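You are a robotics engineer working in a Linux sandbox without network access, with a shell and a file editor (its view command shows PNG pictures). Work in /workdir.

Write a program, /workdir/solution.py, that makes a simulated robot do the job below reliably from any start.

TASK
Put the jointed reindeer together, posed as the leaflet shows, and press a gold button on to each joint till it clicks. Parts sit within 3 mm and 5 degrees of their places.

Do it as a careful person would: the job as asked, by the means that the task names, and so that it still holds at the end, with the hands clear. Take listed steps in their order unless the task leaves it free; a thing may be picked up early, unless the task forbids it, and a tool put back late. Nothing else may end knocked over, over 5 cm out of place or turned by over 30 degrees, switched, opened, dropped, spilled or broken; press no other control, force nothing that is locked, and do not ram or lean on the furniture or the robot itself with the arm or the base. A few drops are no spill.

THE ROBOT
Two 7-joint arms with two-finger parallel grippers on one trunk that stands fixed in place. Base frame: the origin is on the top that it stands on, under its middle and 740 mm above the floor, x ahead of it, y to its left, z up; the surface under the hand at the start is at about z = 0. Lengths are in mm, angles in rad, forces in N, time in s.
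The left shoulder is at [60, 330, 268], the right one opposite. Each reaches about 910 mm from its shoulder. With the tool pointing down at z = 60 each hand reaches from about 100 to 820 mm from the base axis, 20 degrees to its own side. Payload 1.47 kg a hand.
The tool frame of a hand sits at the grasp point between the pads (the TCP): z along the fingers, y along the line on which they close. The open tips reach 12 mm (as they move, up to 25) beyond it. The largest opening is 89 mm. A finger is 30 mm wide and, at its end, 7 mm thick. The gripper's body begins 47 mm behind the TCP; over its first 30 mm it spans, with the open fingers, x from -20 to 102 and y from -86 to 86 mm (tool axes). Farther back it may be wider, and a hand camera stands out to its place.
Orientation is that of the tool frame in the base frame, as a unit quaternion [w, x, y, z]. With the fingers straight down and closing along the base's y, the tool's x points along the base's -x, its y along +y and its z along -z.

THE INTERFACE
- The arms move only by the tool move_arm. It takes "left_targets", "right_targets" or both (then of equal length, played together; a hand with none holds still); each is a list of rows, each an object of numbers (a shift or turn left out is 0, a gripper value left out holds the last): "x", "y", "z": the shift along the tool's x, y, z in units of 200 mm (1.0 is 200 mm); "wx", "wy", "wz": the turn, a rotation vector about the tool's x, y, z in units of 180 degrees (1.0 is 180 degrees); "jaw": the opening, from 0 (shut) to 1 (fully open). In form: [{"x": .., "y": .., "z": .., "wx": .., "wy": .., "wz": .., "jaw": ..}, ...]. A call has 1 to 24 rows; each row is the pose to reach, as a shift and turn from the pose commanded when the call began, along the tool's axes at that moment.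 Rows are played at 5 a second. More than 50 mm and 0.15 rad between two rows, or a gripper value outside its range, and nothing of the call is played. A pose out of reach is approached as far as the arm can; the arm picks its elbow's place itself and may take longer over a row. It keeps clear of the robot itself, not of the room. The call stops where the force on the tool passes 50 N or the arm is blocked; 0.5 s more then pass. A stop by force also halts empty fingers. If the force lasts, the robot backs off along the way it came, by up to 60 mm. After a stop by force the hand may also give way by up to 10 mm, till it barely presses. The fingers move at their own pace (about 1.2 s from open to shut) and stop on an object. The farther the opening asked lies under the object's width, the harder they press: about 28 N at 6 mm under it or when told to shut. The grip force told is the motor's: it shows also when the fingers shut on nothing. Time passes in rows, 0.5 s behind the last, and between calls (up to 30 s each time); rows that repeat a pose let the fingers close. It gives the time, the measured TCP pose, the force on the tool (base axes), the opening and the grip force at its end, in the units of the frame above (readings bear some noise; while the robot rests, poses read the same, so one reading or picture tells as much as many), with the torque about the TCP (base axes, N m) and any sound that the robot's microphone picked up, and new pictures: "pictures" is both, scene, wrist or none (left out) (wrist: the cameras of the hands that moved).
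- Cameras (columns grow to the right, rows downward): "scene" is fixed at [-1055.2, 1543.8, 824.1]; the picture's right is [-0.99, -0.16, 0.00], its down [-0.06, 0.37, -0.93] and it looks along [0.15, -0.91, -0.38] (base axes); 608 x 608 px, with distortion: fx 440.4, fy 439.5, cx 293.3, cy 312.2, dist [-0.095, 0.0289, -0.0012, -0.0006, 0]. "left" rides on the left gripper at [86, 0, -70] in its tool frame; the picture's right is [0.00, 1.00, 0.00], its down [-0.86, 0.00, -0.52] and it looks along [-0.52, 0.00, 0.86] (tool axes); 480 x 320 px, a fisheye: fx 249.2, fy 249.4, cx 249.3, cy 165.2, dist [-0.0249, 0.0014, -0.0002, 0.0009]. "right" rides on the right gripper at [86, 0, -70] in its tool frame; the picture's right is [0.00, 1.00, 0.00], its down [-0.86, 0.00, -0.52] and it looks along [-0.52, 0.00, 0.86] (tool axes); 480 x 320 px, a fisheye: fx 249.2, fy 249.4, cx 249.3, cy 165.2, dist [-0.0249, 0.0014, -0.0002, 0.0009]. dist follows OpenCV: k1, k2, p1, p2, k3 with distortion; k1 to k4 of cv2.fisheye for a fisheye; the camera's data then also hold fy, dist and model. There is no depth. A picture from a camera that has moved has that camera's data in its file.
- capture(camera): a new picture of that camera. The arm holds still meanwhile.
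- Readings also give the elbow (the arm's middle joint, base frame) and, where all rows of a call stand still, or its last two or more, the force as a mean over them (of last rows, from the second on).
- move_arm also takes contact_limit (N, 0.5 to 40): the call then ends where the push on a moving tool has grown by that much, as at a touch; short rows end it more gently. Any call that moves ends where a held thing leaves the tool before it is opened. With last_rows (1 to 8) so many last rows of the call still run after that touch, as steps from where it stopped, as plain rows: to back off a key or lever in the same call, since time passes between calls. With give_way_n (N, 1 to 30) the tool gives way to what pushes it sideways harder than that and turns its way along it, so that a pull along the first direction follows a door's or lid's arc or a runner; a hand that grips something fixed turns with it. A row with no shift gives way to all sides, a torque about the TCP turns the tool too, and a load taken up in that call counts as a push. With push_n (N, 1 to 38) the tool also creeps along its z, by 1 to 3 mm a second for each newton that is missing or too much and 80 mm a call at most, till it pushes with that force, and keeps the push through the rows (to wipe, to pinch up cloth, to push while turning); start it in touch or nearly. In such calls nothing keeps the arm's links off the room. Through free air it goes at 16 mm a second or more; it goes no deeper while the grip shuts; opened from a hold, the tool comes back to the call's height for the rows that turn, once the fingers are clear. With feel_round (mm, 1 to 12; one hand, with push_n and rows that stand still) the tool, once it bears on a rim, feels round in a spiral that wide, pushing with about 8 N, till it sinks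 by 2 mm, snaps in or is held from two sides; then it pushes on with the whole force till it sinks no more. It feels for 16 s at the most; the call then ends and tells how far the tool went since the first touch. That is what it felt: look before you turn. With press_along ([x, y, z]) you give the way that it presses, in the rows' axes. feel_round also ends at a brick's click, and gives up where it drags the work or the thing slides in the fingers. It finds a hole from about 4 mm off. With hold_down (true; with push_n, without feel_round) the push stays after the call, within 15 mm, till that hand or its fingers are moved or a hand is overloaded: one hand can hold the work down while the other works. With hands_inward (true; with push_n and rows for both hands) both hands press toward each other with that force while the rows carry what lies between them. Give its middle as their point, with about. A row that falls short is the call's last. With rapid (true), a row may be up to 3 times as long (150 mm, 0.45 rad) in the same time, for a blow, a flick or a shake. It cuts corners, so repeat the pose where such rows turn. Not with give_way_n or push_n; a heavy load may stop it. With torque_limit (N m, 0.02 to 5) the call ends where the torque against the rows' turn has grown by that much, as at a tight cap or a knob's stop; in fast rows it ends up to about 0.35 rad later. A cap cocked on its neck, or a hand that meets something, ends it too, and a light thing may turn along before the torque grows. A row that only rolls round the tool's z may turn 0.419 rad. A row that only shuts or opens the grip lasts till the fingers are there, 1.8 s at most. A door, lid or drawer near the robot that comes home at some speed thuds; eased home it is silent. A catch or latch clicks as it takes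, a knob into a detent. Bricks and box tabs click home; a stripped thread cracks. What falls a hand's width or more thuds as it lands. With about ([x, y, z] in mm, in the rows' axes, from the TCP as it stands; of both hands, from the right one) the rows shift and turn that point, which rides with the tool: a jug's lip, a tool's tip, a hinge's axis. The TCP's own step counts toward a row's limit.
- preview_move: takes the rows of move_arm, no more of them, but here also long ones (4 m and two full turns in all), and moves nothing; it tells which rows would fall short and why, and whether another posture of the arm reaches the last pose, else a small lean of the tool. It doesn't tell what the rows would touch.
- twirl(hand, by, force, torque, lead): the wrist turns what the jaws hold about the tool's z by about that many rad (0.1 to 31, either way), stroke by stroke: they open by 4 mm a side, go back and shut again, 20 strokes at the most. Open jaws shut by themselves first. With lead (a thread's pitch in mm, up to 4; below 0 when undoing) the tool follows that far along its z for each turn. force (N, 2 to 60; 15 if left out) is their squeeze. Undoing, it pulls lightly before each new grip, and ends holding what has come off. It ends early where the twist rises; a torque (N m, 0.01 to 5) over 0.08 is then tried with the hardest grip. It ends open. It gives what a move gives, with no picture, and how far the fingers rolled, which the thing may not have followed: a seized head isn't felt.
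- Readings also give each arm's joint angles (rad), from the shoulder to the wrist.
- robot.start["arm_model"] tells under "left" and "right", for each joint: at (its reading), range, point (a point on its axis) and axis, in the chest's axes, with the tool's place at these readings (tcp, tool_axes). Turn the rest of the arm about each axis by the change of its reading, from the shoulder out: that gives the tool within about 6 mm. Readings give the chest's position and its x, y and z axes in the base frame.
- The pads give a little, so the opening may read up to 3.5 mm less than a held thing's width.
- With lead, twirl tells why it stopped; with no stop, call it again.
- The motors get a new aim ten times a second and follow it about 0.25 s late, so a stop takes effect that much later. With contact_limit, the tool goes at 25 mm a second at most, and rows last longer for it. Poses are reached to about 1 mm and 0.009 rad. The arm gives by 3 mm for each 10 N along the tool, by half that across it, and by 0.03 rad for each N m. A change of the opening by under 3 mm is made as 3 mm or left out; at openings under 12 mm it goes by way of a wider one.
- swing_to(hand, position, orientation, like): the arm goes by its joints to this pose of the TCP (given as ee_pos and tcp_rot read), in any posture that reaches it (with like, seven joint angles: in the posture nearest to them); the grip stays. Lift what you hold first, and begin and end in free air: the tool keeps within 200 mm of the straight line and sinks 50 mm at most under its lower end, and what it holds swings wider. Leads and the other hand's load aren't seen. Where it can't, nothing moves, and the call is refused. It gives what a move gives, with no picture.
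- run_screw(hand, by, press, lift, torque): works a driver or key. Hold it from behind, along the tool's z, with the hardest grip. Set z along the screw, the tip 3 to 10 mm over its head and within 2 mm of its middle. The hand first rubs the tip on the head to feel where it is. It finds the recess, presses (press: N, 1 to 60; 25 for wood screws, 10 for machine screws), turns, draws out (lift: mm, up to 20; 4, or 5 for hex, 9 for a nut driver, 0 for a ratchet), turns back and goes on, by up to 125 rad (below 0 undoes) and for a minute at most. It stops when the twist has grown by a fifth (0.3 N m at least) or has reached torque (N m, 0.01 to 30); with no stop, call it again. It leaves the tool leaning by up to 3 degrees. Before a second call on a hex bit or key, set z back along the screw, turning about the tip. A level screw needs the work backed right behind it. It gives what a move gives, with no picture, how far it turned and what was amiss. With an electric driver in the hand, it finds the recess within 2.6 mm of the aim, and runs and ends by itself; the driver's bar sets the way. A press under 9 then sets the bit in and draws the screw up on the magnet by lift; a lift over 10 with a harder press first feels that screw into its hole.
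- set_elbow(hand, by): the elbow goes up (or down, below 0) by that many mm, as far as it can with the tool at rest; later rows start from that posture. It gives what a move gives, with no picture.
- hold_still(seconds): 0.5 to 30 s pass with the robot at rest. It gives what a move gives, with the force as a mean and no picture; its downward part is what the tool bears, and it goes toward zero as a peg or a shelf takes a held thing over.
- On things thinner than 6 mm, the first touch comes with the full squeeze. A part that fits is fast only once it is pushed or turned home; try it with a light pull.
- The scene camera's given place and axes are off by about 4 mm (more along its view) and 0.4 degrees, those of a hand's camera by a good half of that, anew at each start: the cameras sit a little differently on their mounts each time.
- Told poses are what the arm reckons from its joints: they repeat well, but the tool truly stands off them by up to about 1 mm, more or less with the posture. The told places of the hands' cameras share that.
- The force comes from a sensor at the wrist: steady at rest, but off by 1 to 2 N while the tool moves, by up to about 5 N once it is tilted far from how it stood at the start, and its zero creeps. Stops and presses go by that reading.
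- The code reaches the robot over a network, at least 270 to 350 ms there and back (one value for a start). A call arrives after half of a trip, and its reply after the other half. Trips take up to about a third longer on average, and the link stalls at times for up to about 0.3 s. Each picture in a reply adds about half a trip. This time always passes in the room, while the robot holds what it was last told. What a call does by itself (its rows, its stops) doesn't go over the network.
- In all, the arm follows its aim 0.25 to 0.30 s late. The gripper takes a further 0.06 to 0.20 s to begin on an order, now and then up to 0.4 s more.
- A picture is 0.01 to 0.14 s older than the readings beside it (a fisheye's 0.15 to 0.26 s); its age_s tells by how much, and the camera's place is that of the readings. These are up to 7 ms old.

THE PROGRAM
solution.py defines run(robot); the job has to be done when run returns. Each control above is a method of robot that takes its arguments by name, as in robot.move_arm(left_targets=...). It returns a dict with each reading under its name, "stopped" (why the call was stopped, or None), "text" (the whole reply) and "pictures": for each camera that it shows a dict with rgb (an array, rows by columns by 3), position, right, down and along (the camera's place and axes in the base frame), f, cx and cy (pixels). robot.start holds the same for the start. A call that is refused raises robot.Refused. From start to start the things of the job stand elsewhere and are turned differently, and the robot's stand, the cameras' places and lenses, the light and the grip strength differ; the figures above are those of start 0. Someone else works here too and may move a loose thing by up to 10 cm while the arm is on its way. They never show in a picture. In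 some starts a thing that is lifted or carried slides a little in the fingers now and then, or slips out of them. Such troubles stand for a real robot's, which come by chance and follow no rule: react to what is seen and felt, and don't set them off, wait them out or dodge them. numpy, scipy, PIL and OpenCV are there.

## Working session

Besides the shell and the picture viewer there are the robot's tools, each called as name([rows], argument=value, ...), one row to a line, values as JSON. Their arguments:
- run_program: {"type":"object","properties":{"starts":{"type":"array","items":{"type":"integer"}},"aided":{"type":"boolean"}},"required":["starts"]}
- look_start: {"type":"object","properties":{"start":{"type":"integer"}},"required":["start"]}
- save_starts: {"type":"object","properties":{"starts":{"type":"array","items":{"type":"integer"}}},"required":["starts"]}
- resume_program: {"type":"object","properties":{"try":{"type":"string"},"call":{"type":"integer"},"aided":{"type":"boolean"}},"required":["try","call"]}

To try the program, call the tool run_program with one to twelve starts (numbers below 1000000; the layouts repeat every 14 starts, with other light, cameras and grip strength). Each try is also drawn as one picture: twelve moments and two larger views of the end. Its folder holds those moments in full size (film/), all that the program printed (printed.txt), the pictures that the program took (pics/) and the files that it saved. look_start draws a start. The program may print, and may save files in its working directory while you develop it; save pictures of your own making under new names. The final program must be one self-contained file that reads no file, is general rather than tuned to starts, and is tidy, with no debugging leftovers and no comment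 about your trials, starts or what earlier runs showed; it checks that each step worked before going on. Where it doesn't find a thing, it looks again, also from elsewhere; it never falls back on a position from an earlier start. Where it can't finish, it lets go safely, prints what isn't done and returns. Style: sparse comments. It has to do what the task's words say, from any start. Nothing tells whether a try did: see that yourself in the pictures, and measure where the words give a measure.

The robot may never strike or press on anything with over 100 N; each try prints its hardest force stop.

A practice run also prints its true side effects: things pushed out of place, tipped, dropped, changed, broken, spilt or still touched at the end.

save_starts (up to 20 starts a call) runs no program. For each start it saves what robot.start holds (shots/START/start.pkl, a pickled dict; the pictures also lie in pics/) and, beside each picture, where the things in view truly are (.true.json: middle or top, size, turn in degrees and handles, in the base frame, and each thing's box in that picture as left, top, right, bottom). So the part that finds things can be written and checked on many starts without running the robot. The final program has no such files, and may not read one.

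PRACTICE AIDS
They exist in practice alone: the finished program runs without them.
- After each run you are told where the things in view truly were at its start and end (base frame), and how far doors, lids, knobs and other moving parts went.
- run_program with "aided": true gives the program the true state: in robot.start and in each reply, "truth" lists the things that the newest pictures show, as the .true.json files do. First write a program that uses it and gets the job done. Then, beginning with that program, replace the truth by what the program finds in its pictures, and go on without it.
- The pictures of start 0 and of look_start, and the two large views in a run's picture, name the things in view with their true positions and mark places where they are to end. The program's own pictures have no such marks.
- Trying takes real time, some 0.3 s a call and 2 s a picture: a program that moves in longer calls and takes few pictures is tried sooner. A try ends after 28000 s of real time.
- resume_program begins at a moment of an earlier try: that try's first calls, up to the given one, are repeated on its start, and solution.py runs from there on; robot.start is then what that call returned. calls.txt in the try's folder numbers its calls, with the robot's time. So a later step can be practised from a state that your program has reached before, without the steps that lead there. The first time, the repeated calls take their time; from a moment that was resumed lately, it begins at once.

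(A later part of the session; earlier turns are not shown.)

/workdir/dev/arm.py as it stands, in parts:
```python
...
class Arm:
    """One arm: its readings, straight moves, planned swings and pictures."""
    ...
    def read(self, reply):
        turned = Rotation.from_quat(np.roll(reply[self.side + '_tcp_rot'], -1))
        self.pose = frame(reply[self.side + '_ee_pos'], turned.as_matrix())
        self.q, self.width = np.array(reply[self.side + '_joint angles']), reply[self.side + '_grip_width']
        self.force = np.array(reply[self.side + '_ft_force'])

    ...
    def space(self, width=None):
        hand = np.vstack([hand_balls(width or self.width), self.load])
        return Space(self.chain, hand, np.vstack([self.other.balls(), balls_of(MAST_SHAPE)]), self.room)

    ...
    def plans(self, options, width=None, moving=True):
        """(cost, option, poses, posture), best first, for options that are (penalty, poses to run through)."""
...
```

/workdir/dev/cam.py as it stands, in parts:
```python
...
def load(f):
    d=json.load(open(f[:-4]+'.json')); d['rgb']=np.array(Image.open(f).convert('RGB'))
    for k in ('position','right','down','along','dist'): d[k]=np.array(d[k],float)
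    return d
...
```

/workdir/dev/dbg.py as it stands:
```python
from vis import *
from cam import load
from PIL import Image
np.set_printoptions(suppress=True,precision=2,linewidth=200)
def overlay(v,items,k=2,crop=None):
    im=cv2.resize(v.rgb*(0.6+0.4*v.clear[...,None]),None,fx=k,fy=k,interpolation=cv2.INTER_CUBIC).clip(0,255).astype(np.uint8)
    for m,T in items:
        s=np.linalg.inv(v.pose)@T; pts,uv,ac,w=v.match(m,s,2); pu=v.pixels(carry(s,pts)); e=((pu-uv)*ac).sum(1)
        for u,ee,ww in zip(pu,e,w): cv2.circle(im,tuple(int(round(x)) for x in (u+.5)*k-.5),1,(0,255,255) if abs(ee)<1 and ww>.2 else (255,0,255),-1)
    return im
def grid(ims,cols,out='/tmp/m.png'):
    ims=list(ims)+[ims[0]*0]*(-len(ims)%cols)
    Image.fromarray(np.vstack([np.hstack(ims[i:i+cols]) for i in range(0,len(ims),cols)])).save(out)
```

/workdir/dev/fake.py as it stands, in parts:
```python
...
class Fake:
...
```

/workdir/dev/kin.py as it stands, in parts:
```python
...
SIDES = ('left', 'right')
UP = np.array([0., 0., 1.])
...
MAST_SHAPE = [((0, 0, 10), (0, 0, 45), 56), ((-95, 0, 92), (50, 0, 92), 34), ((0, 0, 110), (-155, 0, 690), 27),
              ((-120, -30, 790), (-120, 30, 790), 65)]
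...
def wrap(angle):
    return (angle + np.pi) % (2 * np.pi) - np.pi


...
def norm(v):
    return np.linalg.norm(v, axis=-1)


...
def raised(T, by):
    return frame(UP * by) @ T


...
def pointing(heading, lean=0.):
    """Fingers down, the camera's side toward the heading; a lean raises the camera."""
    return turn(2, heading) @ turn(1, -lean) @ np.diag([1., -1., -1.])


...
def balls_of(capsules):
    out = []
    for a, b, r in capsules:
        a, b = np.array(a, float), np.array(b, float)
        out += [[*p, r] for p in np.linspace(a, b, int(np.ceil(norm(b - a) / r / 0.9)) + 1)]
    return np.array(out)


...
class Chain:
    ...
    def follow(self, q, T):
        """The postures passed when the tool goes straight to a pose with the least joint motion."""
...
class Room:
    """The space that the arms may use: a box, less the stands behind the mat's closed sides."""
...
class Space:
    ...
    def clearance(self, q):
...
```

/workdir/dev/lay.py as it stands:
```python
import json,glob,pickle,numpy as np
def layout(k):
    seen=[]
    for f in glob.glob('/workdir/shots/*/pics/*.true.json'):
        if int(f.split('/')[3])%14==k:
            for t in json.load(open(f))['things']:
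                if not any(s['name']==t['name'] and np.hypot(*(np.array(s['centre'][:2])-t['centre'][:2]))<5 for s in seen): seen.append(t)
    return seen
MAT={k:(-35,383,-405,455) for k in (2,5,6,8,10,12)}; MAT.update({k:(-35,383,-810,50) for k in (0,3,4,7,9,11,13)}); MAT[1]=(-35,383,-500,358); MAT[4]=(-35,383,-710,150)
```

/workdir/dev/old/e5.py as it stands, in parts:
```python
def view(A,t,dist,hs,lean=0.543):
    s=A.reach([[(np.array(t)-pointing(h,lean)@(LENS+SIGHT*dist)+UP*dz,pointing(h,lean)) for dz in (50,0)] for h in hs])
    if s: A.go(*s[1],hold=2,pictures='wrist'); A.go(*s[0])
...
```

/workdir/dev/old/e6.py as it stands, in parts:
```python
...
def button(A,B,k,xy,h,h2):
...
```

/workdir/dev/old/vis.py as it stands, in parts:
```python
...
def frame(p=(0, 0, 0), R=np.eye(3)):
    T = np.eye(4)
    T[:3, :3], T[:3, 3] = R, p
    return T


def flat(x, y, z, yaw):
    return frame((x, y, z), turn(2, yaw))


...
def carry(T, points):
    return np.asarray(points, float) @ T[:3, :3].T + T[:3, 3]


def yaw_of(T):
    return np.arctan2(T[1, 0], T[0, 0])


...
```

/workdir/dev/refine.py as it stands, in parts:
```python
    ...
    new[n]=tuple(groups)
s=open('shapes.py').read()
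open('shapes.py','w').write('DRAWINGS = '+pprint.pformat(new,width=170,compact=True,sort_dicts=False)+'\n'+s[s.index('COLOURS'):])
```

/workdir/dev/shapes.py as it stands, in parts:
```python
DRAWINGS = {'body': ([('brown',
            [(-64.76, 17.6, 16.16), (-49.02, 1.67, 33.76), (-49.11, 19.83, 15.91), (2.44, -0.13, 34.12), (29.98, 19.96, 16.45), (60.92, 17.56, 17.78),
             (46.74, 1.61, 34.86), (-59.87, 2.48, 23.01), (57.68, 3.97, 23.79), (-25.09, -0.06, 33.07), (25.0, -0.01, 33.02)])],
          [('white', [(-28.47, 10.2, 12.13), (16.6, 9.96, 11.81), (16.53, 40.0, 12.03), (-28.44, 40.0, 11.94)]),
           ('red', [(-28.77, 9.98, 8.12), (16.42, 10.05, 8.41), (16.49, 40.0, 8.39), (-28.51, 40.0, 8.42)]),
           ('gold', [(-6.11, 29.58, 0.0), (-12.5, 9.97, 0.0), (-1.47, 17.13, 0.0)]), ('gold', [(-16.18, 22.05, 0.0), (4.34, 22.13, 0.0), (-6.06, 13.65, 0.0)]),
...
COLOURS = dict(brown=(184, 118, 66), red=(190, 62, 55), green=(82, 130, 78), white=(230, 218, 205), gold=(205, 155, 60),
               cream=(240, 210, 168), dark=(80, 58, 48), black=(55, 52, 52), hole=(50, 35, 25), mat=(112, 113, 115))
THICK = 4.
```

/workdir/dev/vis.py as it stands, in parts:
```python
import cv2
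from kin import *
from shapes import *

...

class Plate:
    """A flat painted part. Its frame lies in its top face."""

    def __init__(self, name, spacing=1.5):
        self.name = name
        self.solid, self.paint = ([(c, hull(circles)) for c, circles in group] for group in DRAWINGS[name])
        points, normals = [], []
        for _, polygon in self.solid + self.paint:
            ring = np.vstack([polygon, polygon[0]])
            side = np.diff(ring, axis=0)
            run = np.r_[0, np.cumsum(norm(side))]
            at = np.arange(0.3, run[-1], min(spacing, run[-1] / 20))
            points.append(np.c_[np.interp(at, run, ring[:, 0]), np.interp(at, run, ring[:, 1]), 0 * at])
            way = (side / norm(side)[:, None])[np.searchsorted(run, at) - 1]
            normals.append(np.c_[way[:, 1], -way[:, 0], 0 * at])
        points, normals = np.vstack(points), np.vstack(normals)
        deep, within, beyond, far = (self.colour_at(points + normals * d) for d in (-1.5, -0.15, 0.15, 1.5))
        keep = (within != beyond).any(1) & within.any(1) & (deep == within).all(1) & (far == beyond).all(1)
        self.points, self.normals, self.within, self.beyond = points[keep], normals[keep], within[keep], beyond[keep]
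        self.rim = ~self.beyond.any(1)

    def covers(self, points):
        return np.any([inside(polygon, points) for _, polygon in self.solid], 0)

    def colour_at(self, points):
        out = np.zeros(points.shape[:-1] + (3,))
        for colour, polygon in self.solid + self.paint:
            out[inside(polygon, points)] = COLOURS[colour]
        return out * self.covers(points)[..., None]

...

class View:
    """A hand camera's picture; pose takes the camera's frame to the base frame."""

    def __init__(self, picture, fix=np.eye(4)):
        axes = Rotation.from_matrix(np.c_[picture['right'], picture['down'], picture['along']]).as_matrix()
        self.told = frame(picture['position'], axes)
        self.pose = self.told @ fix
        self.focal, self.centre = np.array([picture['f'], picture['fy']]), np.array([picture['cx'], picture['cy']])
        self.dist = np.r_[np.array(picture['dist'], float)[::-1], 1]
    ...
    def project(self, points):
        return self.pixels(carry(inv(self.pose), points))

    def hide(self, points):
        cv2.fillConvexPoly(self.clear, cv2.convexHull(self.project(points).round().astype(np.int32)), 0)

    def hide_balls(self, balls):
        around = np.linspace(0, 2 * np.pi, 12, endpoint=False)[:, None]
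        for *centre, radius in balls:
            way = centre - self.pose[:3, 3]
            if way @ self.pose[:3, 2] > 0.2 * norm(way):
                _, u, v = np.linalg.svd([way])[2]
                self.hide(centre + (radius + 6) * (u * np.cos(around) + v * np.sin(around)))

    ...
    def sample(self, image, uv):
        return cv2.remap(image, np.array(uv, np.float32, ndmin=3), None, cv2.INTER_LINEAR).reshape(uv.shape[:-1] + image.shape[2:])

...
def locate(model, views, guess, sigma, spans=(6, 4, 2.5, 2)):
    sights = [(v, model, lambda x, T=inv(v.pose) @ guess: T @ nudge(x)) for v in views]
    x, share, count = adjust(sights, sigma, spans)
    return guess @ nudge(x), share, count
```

View /tmp/m.png

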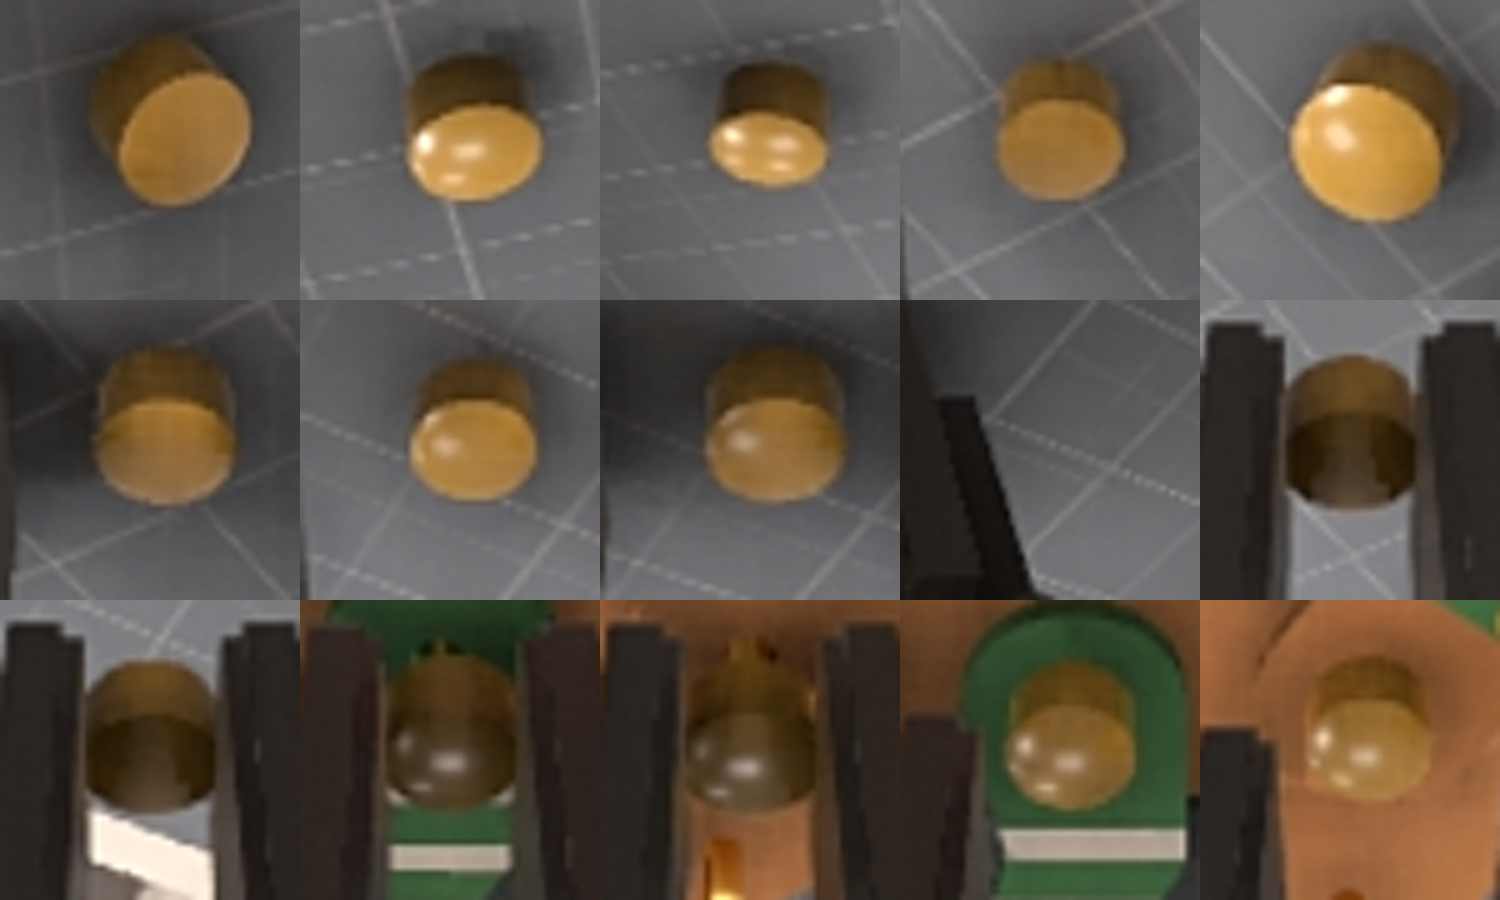

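```bash
cd /workdir/dev; python3 - <<'EOF'
s=open('vis.py').read()
s=s.replace("import cv2\n","import cv2\nfrom scipy import fft, ndimage\n")
s=s.replace('''    """A flat painted part. Its frame lies in its top face."""

''','''    """A flat painted part. Its frame lies in its top face."""
    height, yaws = THICK, np.linspace(0, 2 * np.pi, 60, endpoint=False)

''')
s=s.replace('''        self.rim = ~self.beyond.any(1)
''','''        self.rim = ~self.beyond.any(1)
        grid = np.mgrid[-100:101:CELL, -100:101:CELL, 0:1].reshape(3, -1).T
        self.area = grid[self.covers(grid)]
        self.middle = self.area.mean(0)
        self.tint = tint(self.colour_at(self.area), np.array(COLOURS['mat']))
''')
s=s.replace('''class Plate:''','''def tint(rgb, mat):
    """Red over green and green over blue, as logarithms, against the mat's colour."""
    return -np.diff(np.log((rgb + 8) / (mat + 8)), axis=-1)


def circle(count):
    around = np.linspace(0, 2 * np.pi, count, endpoint=False)
    return np.c_[np.cos(around), np.sin(around), 0 * around]


class Plate:''')
s=s.replace('''class View:''','''class Button:
    """A gold button. Its frame lies at the foot of its shallow dome."""
    name, radius, height, yaws, middle = 'button', 7., 8.3, [0.], np.zeros(3)

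    def __init__(self):
        self.normals = circle(48)
        self.points = self.normals * self.radius
        self.area = np.vstack([circle(6) * 2, circle(14) * 5])
        self.tint = np.tile(tint(np.array(COLOURS['brass']), np.array(COLOURS['mat'])), (len(self.area), 1))

    def edges(self, eye):
        near = self.normals @ eye > self.radius
        top, foot = near | (eye[2] > 0), near | (eye[2] < -self.height)
        side = np.cross(UP, eye) / norm(eye[:2])
        sides = np.repeat([side, -side], 4, 0)
        drop = UP * self.height * np.tile([0.2, 0.4, 0.6, 0.8], 2)[:, None]
        points = np.vstack([self.points[top], self.points[foot] - UP * self.height, sides * self.radius - drop])
        return points, np.vstack([self.normals[top], self.normals[foot], sides]), 0 * points


class View:''')
s=s.replace('''    def hide(self, points):''','''    def tints(self, points):
        """Tints at places, and whether they show. The mat, the bluest thing there is, serves as the reference."""
        pixels = cv2.blur(self.rgb, (5, 5))[(self.clear > 0) & (self.rgb[..., 2] > 35)]
        order = np.argsort(pixels[:, 2] / (pixels[:, 0] + 1))
        self.mat = np.median(pixels[order[int(0.82 * len(order)):]], 0)
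        uv = self.project(points)
        return tint(self.sample(self.rgb, uv), self.mat), self.sample(self.clear, uv) > 0

    def hide(self, points):''')
s=s.replace("cv2.remap(image, np.array(uv, np.float32, ndmin=3), None, cv2.INTER_LINEAR)","cv2.remap(image, np.array(uv, np.float32, ndmin=3, order='C'), None, cv2.INTER_LINEAR)")
s+='''

def lattice(low, high, z, cell=CELL):
    x, y = np.mgrid[low[0]:high[0]:cell, low[1]:high[1]:cell]
    return np.dstack([x, y, 0 * x + z])


def suspects(model, view, low, high, count):
    """Flat poses at which the picture's edges and tints are most like the model's."""
    eye = view.pose[:3, 3]
    grid = lattice(np.maximum(low, eye[:2] - 1.8 * eye[2]), np.minimum(high, eye[:2] + 1.8 * eye[2]), 10.)
    if min(grid.shape[:2]) < 10:
        return []
    tints, shown = view.tints(grid)
    light = np.log(view.sample(cv2.GaussianBlur(view.rgb, (0, 0), 150 / eye[2]), view.project(grid)) + 15)
    gx, gy = np.gradient(light, axis=(0, 1))
    grain = np.dstack([(gx * gx - gy * gy).sum(2), 2 * (gx * gy).sum(2)]) / ((gx * gx + gy * gy).sum(2, keepdims=True) + 0.015)
    tints = np.clip(tints, -0.8, 1.3)
    image = np.dstack([grain, tints, (tints ** 2).sum(2), shown]) * ndimage.binary_erosion(shown)[..., None]
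    size = [fft.next_fast_len(n + 46, True) for n in shown.shape]
    spectrum = fft.rfft2(image.astype(np.float32).transpose(2, 0, 1), size)
    scores = []
    for yaw in model.yaws:
        T = flat(0, 0, 0, yaw) @ frame(-model.middle)
        doubled = 2 * (np.arctan2(model.normals[:, 1], model.normals[:, 0]) + yaw)
        paint = np.c_[2 * model.tint, -np.ones(len(model.area)), 0.25 - (model.tint ** 2).sum(1)] / len(model.area)
        kernel = np.zeros((*size, 6), np.float32)
        for points, part, values in ((model.points, kernel[..., :2], np.c_[np.cos(doubled), np.sin(doubled)] / len(doubled)),
                                     (model.area, kernel[..., 2:], paint)):
            np.add.at(part, tuple((carry(T, points)[:, :2] / CELL).round().astype(int).T), values)
        total = (spectrum * fft.rfft2(kernel.transpose(2, 0, 1).copy()).conj()).sum(0)
        scores.append(fft.irfft2(total, size)[:shown.shape[0], :shown.shape[1]])
    scores = np.array(scores)
    peaks = np.argwhere((scores == ndimage.maximum_filter(scores, (9, 5, 5), mode='wrap')) & (scores > 0.2))
    peaks = sorted(peaks, key=lambda at: -scores[tuple(at)])[:count]
    return [flat(*grid[i, j], model.yaws[k]) @ frame(-model.middle) for k, i, j in peaks]


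def likeness(model, view, pose):
    """From 0 to 1: how well the tints at the pose are the model's, and whether enough of it shows."""
    tints, shown = view.tints(carry(pose, model.area))
    if shown.mean() < 0.3:
        return 0.
    miss = norm(tints - model.tint)[shown] / (0.2 + 0.35 * norm(model.tint).mean())
    return np.exp(-0.5 * miss ** 2).mean() * min(shown.mean() + 0.35, 1)


def detect(model, view, low, high, count=8):
    """(score, pose) of the model's kind of thing in a picture, lying on the mat or on a rest; best first."""
    eye, found = view.pose[:3, 3], []
    for guess in suspects(model, view, low, high, count):
        for z in (model.height, REST + model.height)[:1 if model.name in ('body', 'button') else 2]:
            ray = carry(guess, model.middle) - eye
            pose, share, _ = locate(model, [view], frame(ray * (z - guess[2, 3]) / ray[2]) @ guess, LEVEL,
                                    np.geomspace(max(1100 / norm(ray), 3), 2, 4))
            found.append((share * likeness(model, view, pose), pose, share))
    out = []
    for score, pose, share in sorted(found, key=lambda f: -f[0]):
        if all(norm(carry(pose, model.middle) - carry(other[1], model.middle)) > (10 if model.name == 'button' else 30) for other in out):
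            out.append((score, pose, share))
    return out
'''
open('vis.py','w').write(s)
s=open('shapes.py').read()
s=s.replace("mat=(112, 113, 115))","brass=(170, 125, 65), mat=(108, 113, 119))").replace("THICK = 4.","THICK, REST, CELL = 4., 12., 2.\nLEVEL = (3, 3, 0.01, 1e-4, 1e-4, 0.06)")
open('shapes.py','w').write(s)
EOF
cat > tdet.py <<'EOF'
from dbg import *
import glob,pickle,time,sys
from lay import layout
M={n:Plate(n) for n in DRAWINGS}; M['button']=Button()
res={n:[] for n in M}; t0=time.time()
for f in sorted(glob.glob('/workdir/runs/012*/views.pkl')):
    D=pickle.load(open(f,'rb')); k=int(f.split('start')[1].split('/')[0]); truth=[t for d in D for t in d['truth']]+layout(k%14)
    for i,d in enumerate(D):
        v=View(d['pic']); v.clear=d['clear']
        for n,m in M.items():
            c=(m.points.max(0)+m.points.min(0))/2
            for sc,T,sh in detect(m,v,(-60,-850),(410,500)):
                p=carry(T,c); e=min(norm(p[:2]-t['centre'][:2])+(0 if n=='button' else abs(np.degrees(wrap(yaw_of(T)-np.radians(t['yaw']))))) for t in truth if t['name'].endswith(n))
                res[n].append((sc,sh,e,k,i,*p))
print(time.time()-t0)
for n,r in res.items():
    r=np.array(r); g=r[r[:,2]<15]; b=r[r[:,2]>=15]
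    print(n,len(g),'good score',np.percentile(g[:,0],[0,10,25,50,90]),'share',np.percentile(g[:,1],[10,50]),'err',np.percentile(g[:,2],[50,90,100]),'z',np.unique(g[:,7].round(),return_counts=True))
    print(b[np.argsort(-b[:,0])[:4]])
EOF
python3 tdet.py
```

```text
164.7821488380432
body 27 good score [0.63 0.82 0.9  0.92 0.93] share [0.96 1.  ] err [3.28 6.39 7.95] z (array([4.]), array([27]))
[[   0.39    0.54  398.28    4.      0.    301.63 -520.95    4.  ]
 [   0.31    0.46  389.91    8.      3.    169.54 -245.99    4.  ]
 [   0.3     0.51  214.71    8.      1.    238.71   19.54    4.  ]
 [   0.3     0.43  431.46   19.      2.    223.89 -224.47    4.  ]]
head 12 good score [0.   0.79 0.83 0.84 0.87] share [0.88 0.91] err [2.65 8.11 9.  ] z (array([ 4., 16.]), array([ 2, 10]))
[[   0.63    0.71   29.34    4.      0.    291.77 -587.56    4.  ]
 [   0.44    0.51  109.12    4.      0.    316.72 -535.55   16.  ]
 [   0.39    0.52  715.54    4.      1.    225.69   -2.67   16.  ]
 [   0.37    0.52  729.44    0.      3.    212.6   -98.95   16.  ]]
tail 16 good score [0.83 0.83 0.85 0.86 0.93] share [0.84 0.87] err [ 4.35  9.73 10.46] z (array([ 4., 16.]), array([7, 9]))
[[   0.75    0.77   24.94    4.      0.    280.11 -486.56    4.  ]
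 [   0.73    0.78  130.97    8.      3.    153.12 -191.73    4.  ]
 [   0.67    0.68 1121.3     3.      0.    232.17  383.68    4.  ]
 [   0.64    0.67  129.85   19.      2.    163.86 -175.37    4.  ]]
hind leg 42 good score [0.57 0.73 0.78 0.83 0.86] share [0.92 0.98] err [ 4.07 11.22 13.78] z (array([ 4., 16.]), array([12, 30]))
[[   0.73    0.93   17.      8.      2.    266.01  376.73    4.  ]
 [   0.7     0.92   17.97    0.      1.    180.01  -87.77    4.  ]
 [   0.51    0.9    32.67    1.      0.    207.84 -481.35    4.  ]
 [   0.49    0.9    28.28   29.      0.    213.58 -477.65    4.  ]]
foreleg 40 good score [0.53 0.72 0.75 0.79 0.82] share [0.95 0.99] err [ 4.43  7.64 12.99] z (array([ 4., 16.]), array([13, 27]))
[[   0.55    0.81  208.12    8.      2.    246.78  311.84    4.  ]
 [   0.52    0.86   18.84    1.      0.    207.17 -414.33    4.  ]]
button 121 good score [0.42 0.68 0.73 0.79 0.86] share [0.73 0.94] err [ 3.06  6.29 13.28] z (array([8.]), array([121]))
[[   0.69    0.73  131.61    4.      3.    224.17 -262.38    8.3 ]
 [   0.69    0.78  204.31   19.      0.    258.31 -289.16    8.3 ]
 [   0.69    0.73  246.15    3.      3.    212.87 -385.07    8.3 ]
 [   0.68    0.86  182.69    4.      0.    330.62 -580.      8.3 ]]
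```

```bash
cd /workdir/dev; cat > /tmp/t.py <<'EOF'
import sys; sys.path.insert(0,'/workdir/dev')
from dbg import *
from arm import *
from fake import Fake
r=Fake(10); A=[Arm(r,s) for s in SIDES]
for a,b in (A,A[::-1]): a.other=b; a.room=Room([-600,-980],[620,620])
A[0].q=np.array([0,-.87,0,2.46,0,1.55,0]); a=A[1]
hs=[0,10,20,30,45,70,90,120,150,180]
print('   ',hs)
for rr in (110,120,130,140,150,160,170,180,200,230):
    o=[]
    for h in hs:
        T=frame((60+rr,-330,29),pointing(np.radians(h))); p=a.plans([(0,[raised(T,22),T])],30,False)
        o.append('%4.1f/%4.1f/%2d'%(p[0][0],p[0][3][4],a.space(30).clearance(a.chain.follow(p[0][3],T)[0]).min()) if p else '     --     ')
    print(rr,' '.join(o))
import glob,pickle
ims=[]
for f in ['008_start10/pics/004_right','010_start10/pics/220_right','010_start10/pics/213_right','008_start10/pics/039_right','008_start10/pics/042_right','008_start10/pics/065_right']:
    p=load('/workdir/runs/'+f+'.png'); v=View(p); im=(255*(p['rgb']/255)**.5).astype(np.uint8); v.clear[:]=1; v.hide_balls(balls_of(MAST_SHAPE)-[0,0,0,6])
    cv2.drawContours(im,cv2.findContours(v.clear,cv2.RETR_LIST,cv2.CHAIN_APPROX_NONE)[0],-1,(255,0,255)); ims.append(im)
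for k,i in ((12,1),(1,3),(8,1)):
    p=pickle.load(open('/workdir/runs/012_start%d/views.pkl'%k,'rb'))[i]['pic']; v=View(p); im=(255*(p['rgb']/255)**.5).astype(np.uint8); v.clear[:]=1; v.hide_balls(balls_of(MAST_SHAPE)-[0,0,0,6])
    cv2.drawContours(im,cv2.findContours(v.clear,cv2.RETR_LIST,cv2.CHAIN_APPROX_NONE)[0],-1,(255,0,255)); ims.append(im)
grid(ims,3)
EOF
python3 /tmp/t.py
```

```text
    [0, 10, 20, 30, 45, 70, 90, 120, 150, 180]
110      --           --           --           --           --           --           --           --           --           --     
120      --           --           --           --           --           --           --           --           --           --     
130 18.6/ 2.8/ 9 18.8/ 2.8/ 9 19.3/ 2.6/ 8 19.8/ 2.5/ 7 20.1/ 3.0/11 21.1/-2.7/ 8 21.1/-2.8/ 9 20.7/ 2.7/ 8      --           --     
140 13.3/ 2.7/18 13.4/ 2.7/18 13.5/ 2.6/17 13.7/ 2.4/17 14.0/ 2.3/16 15.0/ 2.6/17 14.8/ 2.2/16 14.5/ 2.4/17      --           --     
150  9.8/ 2.5/27  9.8/ 2.5/26  9.8/ 2.4/26  9.9/ 2.4/26 11.2/-2.2/27 11.2/-2.1/27 11.0/ 2.4/26 10.6/ 2.4/26      --           --     
160  8.4/ 2.3/36  8.4/ 2.3/36  8.4/ 2.3/36  8.4/ 2.3/36  9.2/ 2.2/29  9.8/-2.2/37  9.4/ 2.3/36  9.1/ 2.3/36 16.6/ 2.2/10      --     
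170  7.7/ 2.4/46  7.7/ 2.4/46  7.7/ 2.4/46  7.8/ 2.4/46  8.3/ 2.1/32  9.2/-2.2/47  8.8/ 2.3/46  8.5/ 2.3/46 11.6/ 2.1/19      --     
180  7.2/ 2.3/56  7.2/ 2.3/56  7.2/ 2.3/56  7.2/ 2.3/56  7.6/ 2.1/36  8.6/-2.3/57  8.2/ 2.3/56  7.8/ 2.1/41  8.5/ 2.1/28 17.4/-2.1/ 7
200  6.7/ 2.0/51  6.8/ 2.0/49  6.7/ 2.0/52  6.7/ 2.0/50  6.7/ 2.0/52  7.6/-2.0/68  7.6/-2.0/68  6.9/ 2.0/50  7.1/ 2.0/47  8.0/ 2.0/27
230  3.8/ 0.0/33  3.8/-0.0/33  3.8/-0.0/34  3.8/ 0.0/33  3.8/-0.0/34  3.8/-0.0/34  3.8/ 0.0/33  3.8/-0.0/33  3.8/-0.0/33  4.5/-0.2/37
```

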